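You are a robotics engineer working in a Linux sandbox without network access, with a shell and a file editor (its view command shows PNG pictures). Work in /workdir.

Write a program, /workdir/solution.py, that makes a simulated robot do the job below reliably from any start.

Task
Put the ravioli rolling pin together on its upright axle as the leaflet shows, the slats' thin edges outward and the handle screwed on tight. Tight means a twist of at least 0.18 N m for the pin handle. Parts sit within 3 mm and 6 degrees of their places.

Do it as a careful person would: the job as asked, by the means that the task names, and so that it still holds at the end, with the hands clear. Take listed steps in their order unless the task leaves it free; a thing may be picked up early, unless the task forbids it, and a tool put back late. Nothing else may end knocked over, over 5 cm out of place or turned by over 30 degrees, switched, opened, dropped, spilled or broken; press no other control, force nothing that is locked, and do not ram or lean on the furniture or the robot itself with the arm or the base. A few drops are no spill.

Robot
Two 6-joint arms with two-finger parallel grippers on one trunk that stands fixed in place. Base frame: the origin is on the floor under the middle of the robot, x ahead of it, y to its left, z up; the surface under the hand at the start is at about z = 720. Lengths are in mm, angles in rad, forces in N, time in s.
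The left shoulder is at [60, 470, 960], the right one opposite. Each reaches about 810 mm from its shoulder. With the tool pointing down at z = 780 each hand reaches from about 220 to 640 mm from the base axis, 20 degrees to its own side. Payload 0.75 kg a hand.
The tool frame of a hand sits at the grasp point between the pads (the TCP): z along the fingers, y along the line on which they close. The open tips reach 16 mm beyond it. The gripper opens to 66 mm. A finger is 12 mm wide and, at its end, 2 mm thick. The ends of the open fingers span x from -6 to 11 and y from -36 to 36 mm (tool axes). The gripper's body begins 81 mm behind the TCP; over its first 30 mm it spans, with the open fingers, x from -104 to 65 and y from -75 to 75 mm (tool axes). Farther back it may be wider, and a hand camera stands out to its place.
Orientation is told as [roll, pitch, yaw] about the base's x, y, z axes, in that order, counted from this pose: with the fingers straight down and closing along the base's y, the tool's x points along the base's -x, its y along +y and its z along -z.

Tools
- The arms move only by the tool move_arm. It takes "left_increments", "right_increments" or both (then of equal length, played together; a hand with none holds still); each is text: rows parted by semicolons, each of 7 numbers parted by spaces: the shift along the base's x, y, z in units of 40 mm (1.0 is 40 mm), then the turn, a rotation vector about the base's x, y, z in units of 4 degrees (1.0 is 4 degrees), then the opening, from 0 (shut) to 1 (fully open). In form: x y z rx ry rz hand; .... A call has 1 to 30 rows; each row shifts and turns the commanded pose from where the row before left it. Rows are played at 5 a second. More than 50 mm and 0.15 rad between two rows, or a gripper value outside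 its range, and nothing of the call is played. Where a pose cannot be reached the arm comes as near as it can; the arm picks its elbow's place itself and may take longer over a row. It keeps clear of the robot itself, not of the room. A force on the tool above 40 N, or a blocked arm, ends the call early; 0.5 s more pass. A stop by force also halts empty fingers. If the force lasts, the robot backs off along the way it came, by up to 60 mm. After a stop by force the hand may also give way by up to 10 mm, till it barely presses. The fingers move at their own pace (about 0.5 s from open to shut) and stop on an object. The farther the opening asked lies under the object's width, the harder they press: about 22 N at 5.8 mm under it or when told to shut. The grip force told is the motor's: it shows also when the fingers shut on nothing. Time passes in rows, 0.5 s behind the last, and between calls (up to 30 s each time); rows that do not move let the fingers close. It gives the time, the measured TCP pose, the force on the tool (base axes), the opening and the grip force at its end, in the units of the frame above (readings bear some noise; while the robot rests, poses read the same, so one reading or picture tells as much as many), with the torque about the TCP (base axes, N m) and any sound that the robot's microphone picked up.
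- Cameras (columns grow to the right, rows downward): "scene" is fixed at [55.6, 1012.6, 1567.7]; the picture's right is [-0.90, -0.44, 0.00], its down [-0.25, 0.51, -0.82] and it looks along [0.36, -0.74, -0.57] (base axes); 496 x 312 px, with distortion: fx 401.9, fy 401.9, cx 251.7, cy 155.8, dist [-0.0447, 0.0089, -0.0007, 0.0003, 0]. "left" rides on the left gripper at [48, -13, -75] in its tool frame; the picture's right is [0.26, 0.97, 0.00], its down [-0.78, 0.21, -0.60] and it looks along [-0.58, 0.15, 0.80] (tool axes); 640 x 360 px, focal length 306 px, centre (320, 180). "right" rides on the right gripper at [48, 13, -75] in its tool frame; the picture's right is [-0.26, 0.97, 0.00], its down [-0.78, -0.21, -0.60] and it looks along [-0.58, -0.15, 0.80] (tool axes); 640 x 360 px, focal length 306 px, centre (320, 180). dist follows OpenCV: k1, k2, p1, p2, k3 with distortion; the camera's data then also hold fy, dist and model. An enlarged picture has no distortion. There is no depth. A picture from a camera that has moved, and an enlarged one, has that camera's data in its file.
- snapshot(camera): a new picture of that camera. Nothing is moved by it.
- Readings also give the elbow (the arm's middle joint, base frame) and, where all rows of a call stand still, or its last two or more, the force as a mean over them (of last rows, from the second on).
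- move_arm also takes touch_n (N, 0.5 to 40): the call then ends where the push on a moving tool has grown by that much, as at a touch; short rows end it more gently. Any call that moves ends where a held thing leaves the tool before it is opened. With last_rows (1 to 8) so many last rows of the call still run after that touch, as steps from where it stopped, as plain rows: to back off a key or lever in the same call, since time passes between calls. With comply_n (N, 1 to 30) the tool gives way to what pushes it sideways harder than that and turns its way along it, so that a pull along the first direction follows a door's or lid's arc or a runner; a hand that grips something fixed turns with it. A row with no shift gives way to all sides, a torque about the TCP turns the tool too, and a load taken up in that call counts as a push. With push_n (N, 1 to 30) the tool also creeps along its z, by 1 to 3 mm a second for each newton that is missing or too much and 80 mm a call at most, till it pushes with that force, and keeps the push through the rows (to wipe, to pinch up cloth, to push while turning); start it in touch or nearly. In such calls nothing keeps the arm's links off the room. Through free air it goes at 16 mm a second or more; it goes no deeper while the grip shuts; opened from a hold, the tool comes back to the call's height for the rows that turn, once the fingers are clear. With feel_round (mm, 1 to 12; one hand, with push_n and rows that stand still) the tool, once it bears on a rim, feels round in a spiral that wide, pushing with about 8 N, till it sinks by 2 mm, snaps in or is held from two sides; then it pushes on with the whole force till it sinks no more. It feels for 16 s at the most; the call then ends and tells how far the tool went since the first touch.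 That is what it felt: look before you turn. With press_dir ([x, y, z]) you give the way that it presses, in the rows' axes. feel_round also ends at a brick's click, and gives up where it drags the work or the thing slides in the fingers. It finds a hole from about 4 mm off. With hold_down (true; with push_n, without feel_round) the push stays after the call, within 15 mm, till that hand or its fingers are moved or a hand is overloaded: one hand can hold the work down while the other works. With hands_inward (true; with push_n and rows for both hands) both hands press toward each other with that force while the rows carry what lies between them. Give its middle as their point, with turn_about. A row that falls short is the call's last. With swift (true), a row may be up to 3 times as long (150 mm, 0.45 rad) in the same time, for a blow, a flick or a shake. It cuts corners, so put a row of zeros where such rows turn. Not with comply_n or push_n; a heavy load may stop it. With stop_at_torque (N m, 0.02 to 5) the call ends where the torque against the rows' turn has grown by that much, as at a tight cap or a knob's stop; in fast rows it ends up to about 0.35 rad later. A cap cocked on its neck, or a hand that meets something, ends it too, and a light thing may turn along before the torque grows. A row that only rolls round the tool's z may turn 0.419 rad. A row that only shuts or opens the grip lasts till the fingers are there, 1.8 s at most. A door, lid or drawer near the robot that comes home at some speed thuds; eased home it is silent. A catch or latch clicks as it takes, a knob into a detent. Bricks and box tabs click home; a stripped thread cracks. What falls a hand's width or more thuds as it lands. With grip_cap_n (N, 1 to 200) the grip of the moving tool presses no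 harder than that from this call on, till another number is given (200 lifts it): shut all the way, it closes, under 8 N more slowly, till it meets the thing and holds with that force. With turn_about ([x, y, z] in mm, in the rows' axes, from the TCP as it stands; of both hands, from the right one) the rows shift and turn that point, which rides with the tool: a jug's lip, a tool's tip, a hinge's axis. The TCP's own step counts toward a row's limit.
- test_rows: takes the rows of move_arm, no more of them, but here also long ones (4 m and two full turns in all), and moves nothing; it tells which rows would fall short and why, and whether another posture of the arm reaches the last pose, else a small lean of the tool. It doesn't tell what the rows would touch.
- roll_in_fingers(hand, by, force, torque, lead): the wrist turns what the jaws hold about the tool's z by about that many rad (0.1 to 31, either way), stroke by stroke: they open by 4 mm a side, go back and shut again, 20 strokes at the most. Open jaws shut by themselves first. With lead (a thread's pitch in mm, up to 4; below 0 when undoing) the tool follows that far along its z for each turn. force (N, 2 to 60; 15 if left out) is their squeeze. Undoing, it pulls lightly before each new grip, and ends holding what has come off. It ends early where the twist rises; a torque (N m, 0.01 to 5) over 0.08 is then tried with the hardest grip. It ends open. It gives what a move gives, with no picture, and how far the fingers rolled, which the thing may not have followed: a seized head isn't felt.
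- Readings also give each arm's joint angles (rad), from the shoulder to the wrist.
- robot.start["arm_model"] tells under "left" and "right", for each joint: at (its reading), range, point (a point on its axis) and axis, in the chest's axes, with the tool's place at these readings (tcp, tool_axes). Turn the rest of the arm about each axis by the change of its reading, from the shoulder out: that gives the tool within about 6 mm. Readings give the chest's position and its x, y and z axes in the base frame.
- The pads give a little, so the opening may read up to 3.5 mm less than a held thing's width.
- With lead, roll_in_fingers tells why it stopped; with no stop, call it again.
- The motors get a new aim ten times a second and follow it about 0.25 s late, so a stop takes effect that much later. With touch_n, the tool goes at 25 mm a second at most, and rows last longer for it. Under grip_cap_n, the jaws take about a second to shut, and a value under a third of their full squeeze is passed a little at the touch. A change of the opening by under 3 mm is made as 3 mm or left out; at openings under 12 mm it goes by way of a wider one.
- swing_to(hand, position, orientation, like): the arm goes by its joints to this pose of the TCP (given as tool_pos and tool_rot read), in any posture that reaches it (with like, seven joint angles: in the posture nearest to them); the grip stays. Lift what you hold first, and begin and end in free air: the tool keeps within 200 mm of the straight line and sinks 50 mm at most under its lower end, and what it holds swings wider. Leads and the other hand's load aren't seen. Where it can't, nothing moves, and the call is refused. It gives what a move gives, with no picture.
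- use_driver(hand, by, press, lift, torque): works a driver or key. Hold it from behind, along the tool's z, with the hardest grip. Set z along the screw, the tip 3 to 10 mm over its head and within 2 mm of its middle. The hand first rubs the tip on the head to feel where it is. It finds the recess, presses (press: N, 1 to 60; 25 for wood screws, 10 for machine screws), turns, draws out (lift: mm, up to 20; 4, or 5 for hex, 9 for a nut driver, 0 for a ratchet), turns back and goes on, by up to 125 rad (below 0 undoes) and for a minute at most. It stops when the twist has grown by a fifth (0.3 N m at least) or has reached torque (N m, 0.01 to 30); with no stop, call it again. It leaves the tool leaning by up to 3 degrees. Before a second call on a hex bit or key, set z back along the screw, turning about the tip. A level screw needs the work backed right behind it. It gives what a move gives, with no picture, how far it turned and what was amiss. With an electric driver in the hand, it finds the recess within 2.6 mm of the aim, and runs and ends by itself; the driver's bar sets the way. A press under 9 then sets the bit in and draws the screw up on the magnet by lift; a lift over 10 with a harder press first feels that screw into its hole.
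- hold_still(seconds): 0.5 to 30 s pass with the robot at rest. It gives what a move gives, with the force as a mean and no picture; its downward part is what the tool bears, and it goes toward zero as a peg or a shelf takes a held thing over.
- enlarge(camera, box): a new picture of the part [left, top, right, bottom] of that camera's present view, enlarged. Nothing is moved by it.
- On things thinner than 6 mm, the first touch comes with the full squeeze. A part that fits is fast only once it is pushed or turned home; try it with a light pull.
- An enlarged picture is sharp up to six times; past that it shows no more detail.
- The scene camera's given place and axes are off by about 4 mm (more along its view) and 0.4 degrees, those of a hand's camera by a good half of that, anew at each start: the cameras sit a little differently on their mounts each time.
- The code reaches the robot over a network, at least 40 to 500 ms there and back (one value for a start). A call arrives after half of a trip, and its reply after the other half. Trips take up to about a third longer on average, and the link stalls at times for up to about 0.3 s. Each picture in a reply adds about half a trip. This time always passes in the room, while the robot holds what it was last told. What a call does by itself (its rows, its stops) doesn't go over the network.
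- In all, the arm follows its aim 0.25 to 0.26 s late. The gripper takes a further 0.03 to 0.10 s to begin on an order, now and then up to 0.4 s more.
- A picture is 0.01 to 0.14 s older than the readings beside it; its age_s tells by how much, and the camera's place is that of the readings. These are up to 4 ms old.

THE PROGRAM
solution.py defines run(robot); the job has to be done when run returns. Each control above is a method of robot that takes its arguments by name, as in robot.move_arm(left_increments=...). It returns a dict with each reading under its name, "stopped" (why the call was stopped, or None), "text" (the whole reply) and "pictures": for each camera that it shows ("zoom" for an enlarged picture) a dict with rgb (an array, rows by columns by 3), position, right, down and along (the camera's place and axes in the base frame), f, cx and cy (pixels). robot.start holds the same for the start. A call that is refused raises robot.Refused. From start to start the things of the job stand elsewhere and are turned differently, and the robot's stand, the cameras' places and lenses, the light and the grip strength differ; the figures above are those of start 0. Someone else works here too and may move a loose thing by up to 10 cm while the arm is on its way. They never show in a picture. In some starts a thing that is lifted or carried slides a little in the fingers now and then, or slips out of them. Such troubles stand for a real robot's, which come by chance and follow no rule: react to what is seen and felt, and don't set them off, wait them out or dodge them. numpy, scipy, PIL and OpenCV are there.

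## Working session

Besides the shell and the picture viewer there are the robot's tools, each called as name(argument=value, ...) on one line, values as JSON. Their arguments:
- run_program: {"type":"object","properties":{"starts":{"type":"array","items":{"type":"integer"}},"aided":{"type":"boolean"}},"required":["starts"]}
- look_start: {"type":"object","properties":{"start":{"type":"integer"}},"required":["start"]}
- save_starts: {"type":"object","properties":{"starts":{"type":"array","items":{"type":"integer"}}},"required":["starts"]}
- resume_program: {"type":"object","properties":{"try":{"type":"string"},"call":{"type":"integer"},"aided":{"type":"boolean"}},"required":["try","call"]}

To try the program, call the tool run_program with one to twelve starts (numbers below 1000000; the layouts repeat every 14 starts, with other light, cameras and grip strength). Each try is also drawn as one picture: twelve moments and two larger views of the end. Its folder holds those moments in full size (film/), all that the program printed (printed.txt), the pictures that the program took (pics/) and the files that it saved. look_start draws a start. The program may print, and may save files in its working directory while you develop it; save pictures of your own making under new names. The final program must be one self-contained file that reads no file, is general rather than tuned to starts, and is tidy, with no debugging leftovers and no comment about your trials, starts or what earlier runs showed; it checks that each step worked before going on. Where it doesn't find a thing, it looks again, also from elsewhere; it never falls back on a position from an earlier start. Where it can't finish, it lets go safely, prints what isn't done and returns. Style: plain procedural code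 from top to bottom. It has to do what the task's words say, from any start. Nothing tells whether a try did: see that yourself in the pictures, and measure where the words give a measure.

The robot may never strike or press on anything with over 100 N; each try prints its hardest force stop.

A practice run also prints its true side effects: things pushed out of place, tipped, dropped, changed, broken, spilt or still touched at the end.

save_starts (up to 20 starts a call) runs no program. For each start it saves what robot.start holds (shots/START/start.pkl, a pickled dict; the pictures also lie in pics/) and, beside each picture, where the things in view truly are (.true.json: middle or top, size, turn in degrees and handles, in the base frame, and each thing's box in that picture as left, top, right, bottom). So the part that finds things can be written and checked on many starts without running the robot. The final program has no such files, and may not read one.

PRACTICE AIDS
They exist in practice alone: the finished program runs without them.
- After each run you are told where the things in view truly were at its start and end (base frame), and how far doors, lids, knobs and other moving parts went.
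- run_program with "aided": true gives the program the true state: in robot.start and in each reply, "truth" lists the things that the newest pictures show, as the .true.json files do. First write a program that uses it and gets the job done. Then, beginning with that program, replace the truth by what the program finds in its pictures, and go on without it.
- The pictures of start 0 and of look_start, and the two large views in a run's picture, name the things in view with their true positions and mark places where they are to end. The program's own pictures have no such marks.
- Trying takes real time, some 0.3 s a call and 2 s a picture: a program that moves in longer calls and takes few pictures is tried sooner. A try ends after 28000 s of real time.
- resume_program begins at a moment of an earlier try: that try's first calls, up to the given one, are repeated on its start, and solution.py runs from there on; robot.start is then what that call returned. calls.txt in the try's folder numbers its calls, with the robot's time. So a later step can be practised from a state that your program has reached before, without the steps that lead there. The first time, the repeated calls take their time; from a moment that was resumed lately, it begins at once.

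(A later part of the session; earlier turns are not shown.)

```bash
cd /workdir && sed -n 1,440p dev/p8_work.py
```

```text
# ---------------------------------------------------------------- planning grips

PAD = np.array([2.0, 0.0, 11.5])
OPENINGS = {"disc": OPEN, "collar": OPEN, "sleeve": 52, "handle": 52, "slat": 34}
RELEASES = dict(OPENINGS, slat=22)
HALF_LENGTHS = {"disc": 4, "collar": 4, "sleeve": 20, "handle": 40, "slat": 76}
HOVER = 50 * UP
SLAT_LEANS = (55, 62, 70, 78)
SLAT_BURDEN = 8.6  # N, from the force read and the arm's sag: its friction and half of the holder's weight


def tool_for(point, azimuth, lean, camera_above):
    """The tool pose that has the pads at a point."""
    return pose(point, tool_axes(azimuth, lean, camera_above)) @ pose(-PAD)


def over_table(tool, kind):
    """A tool pose at a part, raised till the open fingers' ends clear the table."""
    corners = [(x, side * OPENINGS[kind] / 2, 16) for x in (-1.8, 9) for side in (1, -1)]
    return shifted(tool, UP * max(0, TABLE + 1.2 - carry(tool, corners)[:, 2].min()))


def grips(thing):
    """Tool poses at which the jaws could take a thing from the table or the holder."""
    frame, kind = thing["frame"], thing["kind"]
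    across, along = np.arctan2(frame[1, 1], frame[0, 1]), np.arctan2(frame[1, 2], frame[0, 2])
    if kind == "slat" and abs(frame[2, 2]) > 0.7:
        holds, leans = [(frame[:3, 3] + 62 * np.sign(frame[2, 2]) * frame[:3, 2], across + side) for side in (0, np.pi)], SLAT_LEANS
    elif abs(frame[2, 2]) > 0.7:
        point = frame[:3, 3] + {"sleeve": 5, "handle": 8}.get(kind, 0) * UP
        holds = [(point, azimuth) for azimuth in np.radians(np.arange(0, 360, 7.5))]
        leans = {"sleeve": (45, 38, 30, 20), "handle": (50, 60, 70)}.get(kind, (40, 47, 35, 30, 25, 15))
    elif kind == "slat":
        holds, leans = [(carry(frame, [0, 0, -60]), along), (carry(frame, [0, 0, 60]), along + np.pi)], (10, 20, 30)
    else:
        holds = [(carry(frame, [0, 0, 8 * (kind == "handle")]), along + side) for side in (0, np.pi)]
        leans = (1, 10, 20, 30, 40)
    for (point, azimuth), lean, camera_above in itertools.product(holds, np.radians(leans), (True, False)):
        yield over_table(tool_for(point, azimuth, lean, camera_above), kind)


def comfort(hand, path):
    """From 0 to 1: how well joint angles keep off their limits and off a straight wrist."""
    wrist = abs(path[:, 4])
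    return np.clip(min(joint_room(hand, path).min() / 0.3, (wrist.min() - 0.12) / 0.3, (1.85 - wrist.max()) / 0.2), 0, 1)


def easiest_path(hand, tools):
    """The easiest joint angles along tool poses, with their comfort."""
    best = (0, None)
    for joints in postures(hand, tools[0]):
        if joint_room(hand, joints) > 0.05:
            path = follow(hand, joints, tools)
            if len(path) == len(tools) and comfort(hand, path) > best[0]:
                best = (comfort(hand, path), path)
    return best


def way_down(hand, tool, height, count):
    return easiest_path(hand, [shifted(tool, lift * UP) for lift in np.linspace(height, 0, count)])


def lift_for(thing):
    """How far a thing must rise to be free of the holder, the axle or the table."""
    if thing["state"] == "stored":
        return 90
    place = carry(inverse(axle_pose()), thing_pose(thing)[:3, 3])
    return max(50, (np.hypot(*place[:2]) < 40) * (AXLE_TOP + 20 + HALF_LENGTHS[thing["kind"]] - place[2]))


def rate_approach(hand, thing, tool, gone=()):
    """How good the way from above to a tool pose at a thing is (0 for none), and the joint angles above."""
    lift = 50 if thing["hand"] else lift_for(thing)
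    ease, path = way_down(hand, tool, lift, int(lift / 12))
    if ease == 0:
        return 0, None
    room = clearance(hand, path, OPENINGS[thing["kind"]], [thing, *gone])
    if room.min() < 0.3 or room[0] < 8:
        return 0, None
    return ease * (1 + 0.5 * (clearance(hand, path, OPENINGS[thing["kind"]] + 12, [thing, *gone]).min() > 0.3)), path[0]


def free_notches():
    """The turns about the axle of the notches that hold no slat yet."""
    taken = [slat["seat"][:3, 0] for slat in things_of("slat", "placed")]
    return [yaw for yaw in QUARTERS if all(turn(2, yaw)[:, 0] @ side < 0.5 for side in taken)]


def flips(kind):
    """The turns end for end after which a part looks the same."""
    return [np.eye(3)] + [turn(0, np.pi)] * (kind != "handle")


def seats(kind, height):
    """All poses in the axle's axes at which a part is in its place."""
    yaws = free_notches() if kind == "slat" else np.radians(np.arange(0, 360, 90 if kind == "disc" else 7.5))
    place = [NOTCH_RADIUS * (kind == "slat"), 0, height]
    return [pose(axes=turn(2, yaw)) @ pose(place, flip) for yaw in yaws for flip in flips(kind)]


def rate_seat(hand, thing, seat, held, known):
    """How good the way down the axle is for a part held like that: its rating and its joint angles."""
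    tool = axle_pose() @ seat @ inverse(held)
    key = tuple(np.round(np.r_[tool[:3, :3].ravel() * 25, tool[2, 3] / 30]))
    if key not in known:
        known[key] = (0, None)
        lift = AXLE_TOP + 20 + HALF_LENGTHS[thing["kind"]] - seat[2, 3]
        ease, path = way_down(hand, tool, lift, 12) if tool[2, 2] < 0.4 else (0, None)
        if ease > 0:
            room = np.minimum.accumulate(clearance(hand, path, RELEASES[thing["kind"]], [thing]))
            drop = lift * min(1, (room < 1).sum() / 11)
            if drop < max(lift - 70, 1):
                known[key] = (ease + 0.6 * (tool[2, 0] > 0) + 0.5 * (1 - drop / 150) + 0.01 * min(room[-1], 15), path)
    return known[key]


def best_seat(hand, thing, height, held, known):
    options = [(*rate_seat(hand, thing, seat, held, known), seat) for seat in seats(thing["kind"], height)]
    return max(options, key=lambda option: option[0])


def as_gripped(thing, tool):
    """A thing's pose in the tool's axes once the jaws have shut: they centre it, and square a slat to the pads."""
    held = inverse(tool) @ thing["frame"]
    if thing["kind"] == "slat":
        held = held @ pose(axes=turn(2, np.arctan(held[1, 1] / held[1, 0])))
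    held[1, 3] -= carry(held, [0, 0, carry(inverse(held), PAD)[2]])[1]
    return held


def plan_pick(hand, thing, height=None):
    """The best grip on a thing, for its place at a height of the axle if given: rating, grip, joint angles above."""
    best, known = (0, None, None), {}
    for tool in grips(thing):
        rating, joints = rate_approach(hand, thing, tool)
        if rating > 0 and height is None:
            rating *= 1 + 0.3 * (tool[2, 0] > 0) - 0.2 * tool[2, 2]
        elif rating > 0:
            rating *= best_seat(hand, thing, height, as_gripped(thing, tool), known)[0]
        if rating > best[0]:
            best = (rating, inverse(thing["frame"]) @ tool, joints)
    return best


# ---------------------------------------------------------------- picking up and putting down


def shut(robot, hand, width, what):
    set_fingers(robot, hand, 0)
    set_fingers(robot, hand, 0)
    say("gap", what, ARMS[hand]["gap"], robot.last[hand + "_grasp_force"])
    if not -5.5 < ARMS[hand]["gap"] - width < 2.5:
        set_fingers(robot, hand, min(width + 24, OPEN))
        raise Trouble("the fingers did not get hold of the %s" % what)


def grasp(robot, hand, thing):
    shut(robot, hand, WIDTHS[thing["kind"]], thing["kind"])
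    put(thing, tool_pose(hand) @ as_gripped(thing, tool_pose(hand)), doubts(1.0, 0.04), hand)
    thing["state"] = "held"


def find_load(robot, thing, eye, point=None, radius=None):
    """Find how a thing lies in the fingers, also after a slide; gives the view, or None where it doesn't show the thing."""
    point = thing_pose(thing)[:3, 3] if point is None else point
    view = take_picture(robot, eye, point, radius or max(HALF_LENGTHS[thing["kind"]] + 8, 34))
    pivot = inverse(thing["frame"]) @ pose(PAD)
    for shift, angle, least in ((0.2, 0.006, 0.52), (2, 0.06, 0.6), (6, 0.2, 0.65)):
        loosen(thing, adjoint(pivot) @ doubts(shift, angle) @ adjoint(pivot).T)
        if observe(eye, view, thing, least):
            return view
    return None


def see_load(robot, thing, *arguments):
    view = find_load(robot, thing, *arguments)
    if view is None:
        raise Trouble("the %s is not to be seen in the fingers" % thing["kind"])
    return view


def approach(robot, hand, thing, grip, above):
    """Bring the open fingers down round a thing, looking at it on the way."""
    lift = lift_for(thing)
    travel(robot, hand, above)
    set_fingers(robot, hand, OPEN)
    if lift > 50:
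        glide(robot, hand, shifted(thing["frame"] @ grip, HOVER))
    look(robot, hand)
    if thing["missed"]:
        glide(robot, hand, shifted(thing["frame"] @ grip, lift * UP))
        give_up_place(thing)
    if OPENINGS[thing["kind"]] < OPEN:
        set_fingers(robot, hand, OPENINGS[thing["kind"]])
    for height in (16, 2):
        settle(robot, hand, shifted(thing["frame"] @ grip, height * UP), 2, PAD)
        if look_closely(robot, hand, carry(thing["frame"] @ grip, PAD), 36, [thing]) == [False]:
            glide(robot, hand, shifted(tool_pose(hand), lift * UP))
            give_up_place(thing)
    settle(robot, hand, thing["frame"] @ grip, 1.0, PAD)


def pick(robot, hand, thing, grip, above):
    """Take a thing and lift it free. Where a slat jams and brings the holder along, set them down again."""
    lift, stored = lift_for(thing), thing["state"] == "stored"
    approach(robot, hand, thing, grip, above)
    low = tool_pose(hand)
    try:
        grasp(robot, hand, thing)
    finally:
        glide(robot, hand, shifted(tool_pose(hand), lift * UP), 6)
    if not stored:
        return
    holder = things_of("holder")[0]
    jostle(holder_and_slats(), holder["frame"], table_doubt(holder["frame"], 2, 0.03))
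    burden = 0.3 * (low[2, 3] + lift - tool_pose(hand)[2, 3]) - ARMS[hand]["force"][2]
    say("burden", float(burden))
    if burden > SLAT_BURDEN:
        glide(robot, hand, shifted(low, -4 * UP), 4)
        relax(robot, hand)
        put(thing, low @ thing["frame"], doubts(1, 0.03), follows=thing_motion(holder))
        thing["state"] = "stored"
        jostle(holder_and_slats(), holder["frame"], table_doubt(holder["frame"], 8, 0.1))
        set_fingers(robot, hand, OPENINGS["slat"])
        glide(robot, hand, shifted(tool_pose(hand), HOVER))
        set_fingers(robot, hand, OPEN)
        look(robot, hand)
        raise Trouble("the slat jams in the holder")


def back_off(robot, hand, distance=55):
    """Draw the fingers back and up, by the freest straight way."""
    tool, options = tool_pose(hand), []
    level = unit(tool[:3, 2] * [1, 1, 0])
    for direction in (-tool[:3, 2], unit(UP - level), UP, -level, unit(0.4 * UP - level)):
        tools = straight(tool, shifted(tool, distance * direction), 8)
        path = follow(hand, true_joints(hand), tools)
        if len(path) == len(tools):
            options.append((np.minimum(clearance(hand, path), 20).sum(), tools))
    if options:
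        trace(robot, hand, max(options, key=lambda option: option[0])[1])


def plan_put_down(hand, thing):
    """A pose on a free spot of the table for a held thing, where both arms reach it, and the joint angles above."""
    options = []
    for x, y in DICE.uniform([300, -120], [470, 200], (40, 2)):
        room = min(np.hypot(*(thing_pose(other)[:2, 3] - [x, y])) - 45 * (other["state"] != "loose") for other in THINGS if other is not thing)
        options.append((min(room, 110) - 0.2 * np.hypot(x - 380, y - 60), x, y))
    rests = [rest for rest in RESTS if rest[0] == thing["kind"]]
    for least, (_, height, axes, _), (_, x, y) in itertools.product((0.8, 0.1), rests, sorted(options, reverse=True)):
        frames = [pose([x, y, TABLE + height], turn(2, yaw) @ axes @ flip)
                  for yaw in np.radians(np.arange(0, 360, 15)) for flip in flips(thing["kind"])]
        tools = [over_table(shifted(frame @ inverse(thing["frame"]), UP), thing["kind"]) for frame in frames]
        rating, above, frame = max(((*rate_approach(hand, thing, tool), frame) for tool, frame in zip(tools, frames)),
                                   key=lambda option: option[0])
        if rating > least:
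            return frame, above
    raise Trouble("no free spot for the %s" % thing["kind"])


def put_down(robot, hand, thing):
    """Set a held thing on the table."""
    find_load(robot, thing, hand)
    frame, above = plan_put_down(hand, thing)
    travel(robot, hand, above)
    look(robot, hand)
    find_load(robot, thing, hand)
    glide(robot, hand, shifted(frame @ inverse(thing["frame"]), 6 * UP))
    glide(robot, hand, shifted(frame @ inverse(thing["frame"]), -4 * UP), 4)
    say("touch", thing_pose(thing)[2, 3] - frame[2, 3])
    frame[:2, 3] = thing_pose(thing)[:2, 3]
    relax(robot, hand)
    put(thing, frame, table_doubt(frame, 2, 0.05))
    thing["state"] = "loose"
    set_fingers(robot, hand, OPENINGS[thing["kind"]])
    glide(robot, hand, shifted(tool_pose(hand), HOVER))
    look(robot, hand)


# ---------------------------------------------------------------- getting at the parts

HOLDER_HOME = np.zeros(3)
HOLDER_SHIFT, HOLDER_TURN, EASY = 38, 0.38, 0.6
DRAG_DEPTH = 68 * UP


def holder_moved():
    """How far the holder is shifted and turned from its home, which is reckoned from the axle."""
    frame = things_of("holder")[0]["frame"]
    moved = np.r_[(frame - axle_pose())[:2, 3], yaw_of(frame)] - HOLDER_HOME
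    return np.r_[moved[:2], (moved[2] + np.pi / 4) % (np.pi / 2) - np.pi / 4]


def holder_motion(step):
    """The motion, in the base's axes, that shifts the holder by step[:2] and turns it by step[2]."""
    middle = things_of("holder")[0]["frame"][:3, 3]
    return pose(middle + [*step[:2], 0], turn(2, step[2])) @ pose(-middle)


def ease_of_taking(thing, gone):
    """How good the best grip on a thing is, up to EASY, without the things that will be gone by then."""
    best = 0
    for hand in HANDS[:1 if thing["kind"] == "slat" else 2]:
        for tool in grips(thing):
            best = max(best, rate_approach(hand, thing, tool, gone)[0])
            if best > EASY:
                return EASY
    return best


def ease_after(step, things, gone):
    """How well the hardest of some things could be taken after a step of the holder; 0 where it would hit something."""
    group, motion = holder_and_slats(), holder_motion(step)
    frames = [member["frame"] for member in group]
    rim = ring(fourfold([(50, y) for y in range(-50, 50, 10)]), 5)
    rim = np.vstack([carry(holder_motion(share * step) @ frames[0], rim) for share in (0.5, 1)])
    for thing in things_of(None, "loose") + things_of("axle"):
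        if step.any() and block_distance(carry(inverse(thing["frame"]), rim), BLOCKS[thing["kind"]][0]).min() < 8:
            return 0
    for member in group:
        member["frame"] = motion @ member["frame"]
    ease = min(ease_of_taking(thing, gone) for thing in things)
    for member, frame in zip(group, frames):
        member["frame"] = frame
    return ease


def plan_drag(step):
    """The best grip on a slat by which to drag the holder a step: rating, slat, grip and joint angles above.

    The jaws close across the slat's two edges, or less firmly on the flanks of its thick edge.
    """
    best = (0, None, None, None)
    for slat, quarter, lean, camera_above in itertools.product(things_of("slat", "stored"), range(4), SLAT_LEANS, (True, False)):
        point, firmness = (carry(slat["frame"], [0, 0, 62]), 1) if quarter % 2 else (carry(slat["frame"], [-5, 0, 62]), 0.5)
        tool = tool_for(point, yaw_of(slat["frame"]) + quarter * np.pi / 2, np.radians(lean), camera_above)
        rating, above = rate_approach("left", slat, tool)
        low, end = shifted(tool, -DRAG_DEPTH), holder_motion(step) @ shifted(tool, -DRAG_DEPTH)
        down = straight(shifted(tool, lift_for(slat) * UP), low, 20)
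        tools = down + straight(low, end, 15) + straight(end, shifted(end, DRAG_DEPTH + HOVER), 20)
        path = follow("left", above, tools) if rating else []
        if (len(path) == len(tools) and firmness * comfort("left", path) > best[0]
                and clearance("left", path[:len(down)], OPENINGS["slat"], [slat]).min() > 1
                and clearance("left", path, OPENINGS["slat"], holder_and_slats()).min() > 3):
            best = (firmness * comfort("left", path), slat, inverse(slat["frame"]) @ tool, above)
    return best


def drag_holder(robot, step, slat, grip, above):
    """Take a slat just over its socket and draw the holder along by it."""
    approach(robot, "left", slat, grip, above)
    glide(robot, "left", shifted(tool_pose("left"), -DRAG_DEPTH), 6)
    shut(robot, "left", 13, "slat")
    holder, before = things_of("holder")[0], tool_pose("left")
    glide(robot, "left", holder_motion(step) @ before, 4)
    relax(robot, "left")
    motion, first = tool_pose("left") @ inverse(before), holder["frame"]
    jostle(holder_and_slats(), first, table_doubt(first, 5, 0.15), yaw_of(motion))
    for member in holder_and_slats():
        member["frame"] = shifted(member["frame"], (motion @ first - first)[:3, 3] * [1, 1, 0])
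    for member in things_of("slat", "stored"):
        loosen(member, doubts([0.6, 0.6, 0.2], [0.012, 0.012, 0.04]))
    set_fingers(robot, "left", OPENINGS["slat"])
    glide(robot, "left", shifted(tool_pose("left"), DRAG_DEPTH + HOVER), 6)
    set_fingers(robot, "left", OPEN)
    look(robot, "left")
    say("dragged", step * [1, 1, 57], holder_moved() * [1, 1, 57], holder["missed"], against_truth())


def make_room(robot, things, gone):
    """Shift the holder a little where that makes the hardest of some things easier to take, or where it has strayed."""
    if not things_of("slat", "stored"):
        return
    strayed = np.hypot(*holder_moved()[:2]) > HOLDER_SHIFT + 5 or abs(holder_moved()[2]) > HOLDER_TURN + 0.07
    now = 0 if strayed else ease_after(np.zeros(3), things, gone)
    if now == EASY:
        return
    read_holder(robot)
    toward = unit((ARMS["left"]["shoulder"] - things_of("holder")[0]["frame"][:3, 3])[:2])
    shifts = [np.zeros(2)] + [HOLDER_SHIFT * turn(2, angle)[:2, :2] @ toward for angle in (0, 0.7, -0.7, 1.4, -1.4)]
    steps = [(0.6 if strayed else 1) * np.r_[shift, angle] - holder_moved()
             for angle in (0, HOLDER_TURN, -HOLDER_TURN) for shift in shifts]
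    for ease, step in sorted(((ease_after(step, things, gone), step) for step in steps), key=lambda option: -option[0]):
        say("room", float(now), float(ease), step * [1, 1, 57])
        if ease < now + 0.1:
            return
        rating, *drag = plan_drag(step)
        if rating > 0.2:
            return drag_holder(robot, step, *drag)


def best_pick(hands, things, height=None):
    """The best of all grips of these hands on these things: rating, hand, thing, grip, joint angles above."""
    plans = [(plan_pick(hand, thing, height), hand, thing) for thing in things for hand in hands]
    (rating, grip, above), hand, thing = max(plans, key=lambda plan: plan[0][0])
    return rating, hand, thing, grip, above


def fetch(robot, kind, height):
    """Get a part of this kind into the left hand, held so that it can go to its place. Awkward ones are first moved nearer."""
    if load_of("left"):
        return load_of("left")
    for attempt in range(5):
        if LOST or not things_of("holder") or not things_of(kind, "loose", "stored"):
            survey(robot)
        park(robot, "right")
        if kind == "slat" and things_of("holder"):
            if "slat" in missing_kinds():
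                suppose_slats(things_of("holder")[0])
            read_holder(robot)
        loose = [thing for thing in things_of(kind, "loose", "stored") if thing.get("facing", True)]
        if not loose:
            raise Trouble("no %s is to be found" % kind)
        if kind == "slat":
            make_room(robot, things_of(None, "loose", "stored"), things_of("slat", "stored"))
        else:
            make_room(robot, [max(loose, key=lambda thing: ease_of_taking(thing, []))], [])
        direct = best_pick(["left"], loose, height)
        say("direct", kind, float(direct[0]), direct[2]["frame"][:3, 3])
        ferry = best_pick(HANDS, loose) if direct[0] <= (attempt == 0 and kind != "slat") else direct
        rating, hand, thing, grip, above = plan = ferry if ferry[0] > 1.3 * direct[0] else direct
        if rating == 0:
            for thing in things_of(kind, "loose"):
                forget(thing)
            raise Trouble("no hand can reach the %s" % kind)
        park(robot, other_hand(hand))
        pick(robot, hand, thing, grip, above)
        if plan is direct:
            return thing
        put_down(robot, hand, thing)
        park(robot, hand)
    raise Trouble("the %s can't be taken as needed" % kind)


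# ---------------------------------------------------------------- putting parts on the axle
```

```bash
cd /workdir && sed -n 441,900p dev/p8_work.py
```

```text
def top_part():
    """The uppermost disc or collar on the axle."""
    return max(things_of("disc", "placed") + things_of("collar", "placed"), key=lambda thing: thing["seat"][2, 3])


def notches_pose():
    """The axle's pose as the top disc tells it, which has some play on the shaft."""
    return top_part()["frame"] @ inverse(top_part()["seat"])


def find_turn(hand, view):
    """Find the top disc in a close view, however far the pin has spun; tells whether it was found."""
    if observe(hand, view, top_part(), 0.7):
        return True
    pin_moved(0.08)
    share, angle = try_turns(hand, view, top_part(), np.radians(np.arange(-40, 50, 10)))[0]
    say("find_turn", float(share), float(np.degrees(angle)))
    pin_moved(0.05, angle * (share > 0.6))
    return observe(hand, view, top_part(), 0.6)


def notch_vote(view, seat):
    """Whether a close view shows a slat's end flush in a notch: 1 for yes, -1 for no and 0 where it is hidden."""
    guess = inverse(camera_pose("left")) @ notches_pose() @ seat
    blockers = [blocker for blocker in blockers_for("left") if blocker[0] is not SHAPES["slat"]]
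    fit = fit_shape(view, SHAPES["slat"], guess, doubts([0.6, 0.6, 0.3], [0.002, 0.002, 0.04]), blockers)
    end, beside = [np.median(sample(view["level"], project(view, carry(guess, [(x, y, 76) for x in (-3, 0, 3) for y in (-aside, aside)]))))
                   for aside in (0.6, 9)]
    say("  notch", fit and float(fit["share"]), float(end / beside))
    return 0 if fit is None else 1 if fit["share"] > 0.55 and end > 0.85 * beside else -1


def read_notches(robot):
    """Look at the top disc till it is clear how the pin is turned and which notches hold a slat; set the map by that."""
    notches = [pose(axes=turn(2, yaw)) @ pose([NOTCH_RADIUS, 0, SLAT_HEIGHT]) for yaw in QUARTERS]
    votes = np.array([0 if yaw in free_notches() else 2 for yaw in QUARTERS])
    park(robot, "right")
    for number, heading in enumerate((-0.5, -1.4, 0.1, -1.0, -0.3)):
        top = carry(axle_pose(), [0, 0, STACK_TOP])
        if number or np.linalg.norm(camera_pose("left")[:3, 3] - top) > 220:
            go_to_see(robot, "left", top, 170, heading, 0.55)
            look(robot, "left")
        view = take_picture(robot, "left", top, 40)
        if find_turn("left", view):
            votes += [notch_vote(view, seat) for seat in notches]
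            if ((votes > 1) | (votes < 0)).all():
                break
    else:
        raise Trouble("the top disc's notches can't be made out")
    say("notches", number, votes)
    THINGS[:] = [thing for thing in THINGS if (thing["kind"], thing["state"]) != ("slat", "placed")]
    for seat in itertools.compress(notches, votes > 0):
        note_seated({"kind": "slat", "seat": seat})


def lower_end(thing):
    """The middle of a held part's lower end, in the tool's axes."""
    return carry(thing["frame"], [0, 0, -HALF_LENGTHS[thing["kind"]] * np.sign(thing["seat"][2, 2])])


def tool_at(thing, level):
    """The tool pose that holds a part in line with its seat, its lower end at a level of the axle."""
    guide = notches_pose() if thing["kind"] == "slat" else axle_pose()
    lift = level + HALF_LENGTHS[thing["kind"]] - thing["seat"][2, 3]
    return guide @ shifted(thing["seat"], lift * UP) @ inverse(thing["frame"])


def level_of(thing):
    return carry(inverse(axle_pose()) @ tool_pose("left"), lower_end(thing))[2]


def bring_over(robot, thing, height):
    """Choose a held part's seat and bring it beside the top of the axle."""
    rating, path, thing["seat"] = best_seat("left", thing, height, thing["frame"], {})
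    say("seat", float(rating), path[0] if rating else None)
    if rating == 0:
        raise Trouble("the %s lies wrong in the fingers" % thing["kind"])
    over, thing["way"] = tool_at(thing, AXLE_TOP + 18), path[3::3]
    travel(robot, "left", nearest_posture("left", shifted(over, -45 * unit(over[:3, 2] * [1, 1, 0])), path[0]))
    look_closely(robot, "left", carry(axle_pose(), [0, 0, 240]), 45, things_of("axle"))


def lowest_level(thing):
    """The level down to which the fingers can go with a held part's lower end, and open there."""
    levels = np.linspace(AXLE_TOP, thing["seat"][2, 3] - HALF_LENGTHS[thing["kind"]], 60)
    path = follow("left", true_joints("left"), [tool_at(thing, level) for level in levels])
    free = np.r_[clearance("left", path, RELEASES[thing["kind"]], [thing]) > 1, False] if len(path) else [False]
    return levels[max(np.argmin(free) - 1, 0)]


def line_up(robot, thing, level, headings):
    """Hold a part's lower end in line at a level, as the left camera sees it, or the right one from these headings."""
    for number in range(5):
        settle(robot, "left", tool_at(thing, level), 1.2 if number else 2.5, lower_end(thing), 0.3)
        if headings:
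            point = carry(tool_at(thing, level), lower_end(thing))
            if number < len(headings):
                go_to_see(robot, "right", point, 160, headings[number], 1.15, 35)
            view = see_load(robot, thing, "right", point + 12 * UP, 42)
            if thing["kind"] == "slat":
                find_turn("right", view)
            else:
                observe("right", view, top_part())
        else:
            observe("left", see_load(robot, thing, "left"), things_of("axle")[0])
        if number + 1 >= len(headings) and distance_to("left", tool_at(thing, level), lower_end(thing), 0.3) < 2:
            break


def dip(robot, thing, mouth, level):
    """Lower a part's end from just over the level of a mouth to a level in it; tells whether it went in."""
    settle(robot, "left", tool_at(thing, mouth + 3), 0.9, lower_end(thing), 0.3)
    inch(robot, "left", tool_at(thing, level - 2), lower_end(thing), 0.5, 6)
    pin_moved(0.03)
    say("dip", mouth, level, level_of(thing), misses("left", tool_at(thing, level), lower_end(thing), 1)[0], robot.last["left_force"])
    return level_of(thing) < level + 4


def lower(robot, thing, level):
    """Slide a part down to a level; tells whether it got there."""
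    glide(robot, "left", tool_at(thing, level - 3), 5)
    say("lower", level, level_of(thing), misses("left", tool_at(thing, level), lower_end(thing), 1)[0], robot.last["left_force"])
    return level_of(thing) < level + 6


def note_seated(thing, lift=0.0):
    """Put a part on the map at its seat, or so far over it; it counts as missed till a picture shows it."""
    put(thing, axle_pose() @ shifted(thing["seat"], lift * UP), doubts([0.3, 0.3, 0.5], [0.01, 0.01, 0.02]),
        follows=thing_motion(things_of("axle")[0]))
    thing.update(state="placed", missed=1)


def leave_in_seat(robot, thing, lift=0.0):
    relax(robot, "left")
    note_seated(thing, lift)
    set_fingers(robot, "left", RELEASES[thing["kind"]])
    pin_moved(0.05)


def thread_on(robot, thing, height):
    """Lower a held disc, sleeve or collar down the axle to its height."""
    see_load(robot, thing, "left")
    bring_over(robot, thing, height)
    for _ in range(4):
        glide(robot, "left", tool_at(thing, AXLE_TOP + 10))
        line_up(robot, thing, AXLE_TOP + 3, [])
        lowest = lowest_level(thing)
        say("lowest", lowest, height - HALF_LENGTHS[thing["kind"]])
        if lowest > SHAFT_TOP - 1:
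            raise Trouble("the %s lies wrong in the fingers" % thing["kind"])
        if dip(robot, thing, SHAFT_TOP, max(SHAFT_TOP - 10, lowest)) and lower(robot, thing, lowest):
            leave_in_seat(robot, thing)
            back_off(robot, "left")
            look(robot, "left")
            return
    raise Trouble("the %s won't go down the axle" % thing["kind"])


def pass_disc(robot, slat, mouth, level):
    """Lower a slat's end through the notch of a lower disc, whose top is at mouth; tells whether it got to a level.

    Where it meets the disc it is lifted a little and tried with other tilts about the notches that already guide it.
    """
    pivot = pose(carry(axle_pose(), [*slat["seat"][:2, 3], mouth / 2 + 144]))
    for attempt in range(13):
        tilt = (attempt > 0) * (0.033 + 0.004 * attempt) * turn(2, 2.4 * attempt)[0]
        lean = nudge(pivot, np.r_[0, 0, 0, tilt]) @ inverse(pivot)
        over, under = lean @ tool_at(slat, mouth + 5), lean @ tool_at(slat, level)
        trace(robot, "left", straight(tool_pose("left"), over, 6) + [over] + straight(over, under, 5))
        say("pass", mouth, attempt, level, level_of(slat), misses("left", under, lower_end(slat), 1)[0], robot.last["left_force"])
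        if level_of(slat) < level + 8:
            return True
    return False


def press_home(robot, slat):
    """Push a slat down with the shut fingers, till they meet the top disc; where it sticks, again from other sides."""
    edge = np.array([-4.0, 0.0, 10.0])
    top = carry(axle_pose(), [*slat["seat"][:2, 3], STACK_TOP])
    flush = pose(top, tool_pose("left")[:3, :3]) @ pose(-edge * [np.sign(tool_pose("left")[2, 0]), 1, 1])
    glide(robot, "left", shifted(tool_pose("left"), 30 * UP))
    set_fingers(robot, "left", 0)
    for attempt in range(5):
        glide(robot, "left", shifted(flush, 2.5 * (attempt > 0) * turn(2, 2.4 * attempt)[0] - (3 + 3 * attempt) * UP), 6)
        proud = (tool_pose("left") - flush)[2, 3]
        say("pressed", proud, robot.last["left_force"])
        glide(robot, "left", shifted(flush, (proud + 25) * UP))
        if proud < 6:
            break
    glide(robot, "left", shifted(tool_pose("left"), 25 * UP))
    pin_moved(0.05)
    return proud < 6


def slide_in(robot, slat, height):
    """Slide a held slat down a free row of notches."""
    bring_over(robot, slat, height)
    headings = [0.1, 1.4]
    go_to_see(robot, "right", carry(axle_pose(), [0, 0, 290]), 200, headings[0], 1.2, 40)
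    look(robot, "right")
    for _ in range(6):
        glide(robot, "left", tool_at(slat, AXLE_TOP + 10))
        line_up(robot, slat, STACK_TOP + 6, headings)
        lowest = lowest_level(slat)
        say("lowest", lowest)
        if lowest > 170:
            raise Trouble("the slat has slid too far in the fingers")
        if dip(robot, slat, STACK_TOP, STACK_TOP - 9) and pass_disc(robot, slat, 200, 184):
            pass_disc(robot, slat, 152, max(lowest, 135))
            leave_in_seat(robot, slat)
            if press_home(robot, slat):
                look(robot, "right")
            return
        headings.reverse()
    raise Trouble("the slat won't go into its notch")


def stand_on_stud(robot, handle, height):
    """Lower the held handle over the stud, till it stands on the thread."""
    see_load(robot, handle, "left")
    bring_over(robot, handle, height)
    headings = [0.1, 1.4]
    for _ in range(5):
        glide(robot, "left", tool_at(handle, AXLE_TOP + 10))
        line_up(robot, handle, AXLE_TOP + 4, headings)
        if dip(robot, handle, AXLE_TOP, AXLE_TOP - 6):
            leave_in_seat(robot, handle, THREAD)
            back_off(robot, "left")
            look(robot, "right")
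            return
        headings.reverse()
    raise Trouble("the handle won't go over the stud")


def search_axle(robot, thing):
    """Look along the axle for a part that was let go or lost there. Where it hangs over its seat, it is loose again."""
    kind, seat, options = thing["kind"], thing["seat"], []
    forget(thing)
    lifts = np.arange(0, AXLE_TOP + HALF_LENGTHS[kind] - seat[2, 3] + 1, 5)
    lifts = {"handle": [THREAD], "slat": [0, 8, 56, 104]}.get(kind, lifts)
    spread = doubts([1.5, 1.5, 0.8], 0.04) if kind == "slat" else doubts([1.5, 1.5, 2.5], [0.03, 0.03, 0.2])
    for hand, heading in (("left", -0.5), ("right", 0.5)):
        park(robot, other_hand(hand))
        go_to_see(robot, hand, carry(axle_pose(), [0, 0, seat[2, 3] / 2 + 140]), 250, heading, 1.1, 60)
        view = look(robot, hand)
        colour, blockers = wood_mask(hand, view, kind), blockers_for(hand)
        for lift in lifts:
            guess = seen_from(hand, {"hand": None, "frame": axle_pose() @ shifted(seat, lift * UP)})[0]
            fit = fit_shape(view, SHAPES[kind], guess, spread, blockers)
            if fit and fit["share"] > 0.62 and colour[silhouette(view, SHAPES[kind], fit["frame"])].mean() > 0.6:
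                options.append((fit["share"] + 0.02 * (lift == 0), camera_pose(hand) @ fit["frame"]))
        if options:
            break
    else:
        if kind == "slat":
            read_notches(robot)
        raise Trouble("the %s is not to be seen on the axle" % kind)
    frame = max(options, key=lambda option: option[0])[1]
    lift = carry(inverse(axle_pose()), frame[:3, 3])[2] - seat[2, 3]
    say("search_axle", kind, lift, [round(option[0], 2) for option in options])
    if lift > lifts[0] + 3.5:
        put(thing, frame, doubts(1.5, 0.04))
        thing["state"] = "loose"
        raise Trouble("the %s hangs over its place" % kind)
    note_seated(thing, lifts[0])


# ---------------------------------------------------------------- turning about the axle

FLANGE_GRIP, STUD_GRIP, HANDLE_GRIP = 94, 263, 305
STROKE, PITCH, TIGHT = 1.6, 1.25, 0.18
NOTCH_BEARING = np.radians(190)


def sweep(start, angle, sink=0.0):
    """Tool poses that go from start round the axle."""
    shares = np.linspace(0, 1, int(abs(angle) / 0.125) + 2)
    return [axle_pose() @ pose(-sink * share * UP, turn(2, angle * share)) @ inverse(axle_pose()) @ start for share in shares]


def plan_sweep(hand, level, angle, opening, cameras):
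    """The best grip round the pin at a level for a turn by an angle: its rating, the tool's pose and the joint angles behind it."""
    best, point = (0, None, None), carry(axle_pose(), [0, 0, level])
    facing = np.arctan2(*(point - ARMS[hand]["shoulder"])[1::-1])
    pin = things_of("axle") + [part for part in things_of(None, "placed")
                               if abs(part["seat"][2, 3] - level) < HALF_LENGTHS[part["kind"]] + 20]
    for aside, lean, camera_above in itertools.product(np.radians(np.arange(-60, 61, 10)), np.radians([45, 55, 65, 75, 85]), cameras):
        start = tool_for(point, facing + aside - angle / 2, lean, camera_above)
        ease, path = easiest_path(hand, [nudge(start, [0, 0, -back, 0, 0, 0]) for back in (70, 45, 20)] + sweep(start, angle))
        rating = ease and ease - 0.03 * abs(np.diff(path, axis=0)).sum()
        if rating > best[0] and clearance(hand, path, opening, pin).min() > 10:
            best = (rating, start, path[0])
    if best[0] == 0:
        raise Trouble("the %s hand can't get at the pin" % hand)
    return best[1:]


def reach_round(robot, hand, level, angle, opening, cameras):
    """Put a hand's open fingers round the pin at a level, ready for a turn by an angle; gives the tool's pose."""
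    start, behind = plan_sweep(hand, level, angle, opening, cameras)
    travel(robot, hand, behind)
    set_fingers(robot, hand, opening)
    before = axle_pose()
    for back in (35, 0):
        look(robot, hand)
        start, before = shifted(start, carry(axle_pose(), [0, 0, level]) - carry(before, [0, 0, level])), axle_pose()
        settle(robot, hand, nudge(start, [0, 0, -back, 0, 0, 0]), 1.5, PAD)
    return start


def let_go(robot, hand, opening):
    """Open the fingers that hold the pin and draw them straight back."""
    relax(robot, hand)
    set_fingers(robot, hand, opening)
    glide(robot, hand, nudge(tool_pose(hand), [0, 0, -60, 0, 0, 0]))


def turn_with(robot, hand, start, angle):
    """Take the gripped pin round by an angle."""
    before = tool_pose(hand)
    trace(robot, hand, sweep(start, angle))
    pin_moved(0.05, yaw_of(tool_pose(hand) @ inverse(before)))


def turn_pin(robot, angle):
    """Turn the pin by its stud, stroke by stroke."""
    strokes = int(abs(angle) / 0.9) + 1
    park(robot, "right")
    start = reach_round(robot, "left", STUD_GRIP, angle / strokes, 40, [True])
    for stroke in range(strokes):
        if stroke:
            set_fingers(robot, "left", 40)
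            trace(robot, "left", sweep(start, angle / strokes)[::-1])
            settle(robot, "left", start, 2, PAD)
        shut(robot, "left", 7.5, "stud")
        turn_with(robot, "left", start, angle / strokes)
    let_go(robot, "left", 40)
    pin_moved(0.06)
    read_notches(robot)


def turn_to(yaw):
    """The shortest turn that gives the pin a yaw."""
    return (yaw - yaw_of(axle_pose()) + np.pi) % (2 * np.pi) - np.pi


def face_pin(robot, home):
    """Turn the pin till a free notch faces the robot, or with none left back to its home yaw."""
    for _ in range(5):
        yaws = [NOTCH_BEARING - yaw for yaw in free_notches()] or [home]
        angle = min((turn_to(yaw) for yaw in yaws), key=lambda angle: abs(angle - 0.3))
        if abs(angle) < 0.25:
            return
        turn_pin(robot, np.clip(angle, -1.75, 1.75))
    raise Trouble("the pin won't turn")


# ---------------------------------------------------------------- screwing the handle on


def hold_pin(robot, yaw):
    """Take the pin by its flange with the right hand, and hold it at a yaw."""
    look(robot, "right")
    angle = np.clip(turn_to(yaw), -0.5, 0.5)
    start = reach_round(robot, "right", FLANGE_GRIP, angle, OPEN, [True, False])
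    shut(robot, "right", WIDTHS["disc"], "pin")
    turn_with(robot, "right", start, np.clip(turn_to(yaw), angle - 0.1, angle + 0.1))
    jostle(things_of("axle") + things_of(None, "placed"), axle_pose(), doubts(0.2, [0.008, 0.008, 0.01]))


def stroke(robot, start, opening):
    """Go back round the handle from start with open fingers, then clockwise with this opening, pressing down lightly.

    Gives the torque about the axle at the end, as the mean of what the two arms read.
    """
    take_command(robot, "left")
    back = sweep(start, STROKE)[1:]
    path = follow("left", true_joints("left"), back + sweep(back[-1], -STROKE, 3)[1:])
    if len(path) < 2 * len(back):
        raise Trouble("the left arm can't get round the handle")
    back, forth = np.split(commands_along("left", path), 2)
    openings = [OPENINGS["handle"]] * (len(back) + 2) + [opening] * (len(forth) + 1)
    play(robot, "left", np.vstack([ARMS["left"]["command"], back, back[-1], back[-1], forth]), openings)
    left, right = [arm["torque"][2] + np.cross((tool_pose(hand) - axle_pose())[:3, 3] / 1000, arm["force"])[2]
                   for hand, arm in ARMS.items()]
    say("stroke", opening, ARMS["left"]["gap"], float(left), float(right), offset(start, tool_pose("left"))[:3])
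    return (left - right) / 2


def handle_lift():
    handle = things_of("handle", "placed")[0]
    return (inverse(notches_pose()) @ handle["frame"] - handle["seat"])[2, 3]


def screw_on(robot, yaw):
    """Hold the pin at a yaw and turn the handle till it is down and the fingers slip on it; gives the twist.

    Strokes with open fingers tell how much of the torque is the arms' own friction. Rows are
    relative and their errors add up, so every few strokes the command is set anew.
    """
    handle = things_of("handle", "placed")[0]
    needed, twists = max(0, handle_lift()) / PITCH * 2 * np.pi / STROKE, []
    hold_pin(robot, yaw)
    start = nudge(reach_round(robot, "left", HANDLE_GRIP, STROKE, OPENINGS["handle"], [False]), [0, 0, 4, 0, 0, 0])
    friction = np.mean([stroke(robot, start, OPENINGS["handle"]) for _ in range(2)])
    for count in range(1, int(needed) + 13):
        if count % 4 == 0:
            swing(robot, "left", true_joints("left"))
        twists.append(stroke(robot, start, 0) - friction)
        twist = np.sort(twists)[-3:].mean()
        if not -7 < ARMS["left"]["gap"] - WIDTHS["handle"] < 2.5:
            raise Trouble("the fingers lost the handle")
        if handle_lift() > 0:
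            handle["frame"] = shifted(handle["frame"], -PITCH * STROKE / (2 * np.pi) * UP)
        if count >= max(needed, 5) and twist >= TIGHT and np.mean(twists[-5:-2]) >= 0.85 * TIGHT:
            break
    say("twists", needed, (100 * np.array(twists)).round())
    let_go(robot, "left", OPENINGS["handle"])
    let_go(robot, "right", OPEN)
    pin_moved(0.05)
    go_to_see(robot, "right", carry(axle_pose(), [0, 0, 262]), 170, 0.7, 1.2, 35)
    loosen(handle, doubts([0.2, 0.2, 2.5], 0.005))
    look(robot, "right")
    seen = look_closely(robot, "right", carry(axle_pose(), [0, 0, 268]), 40, [top_part(), handle])
    say("handle lift", seen, handle_lift(), against_truth())
    if not seen[1] or handle_lift() > 2 or twist < TIGHT:
        raise Trouble("the handle does not get down and tight")
    return twist
```

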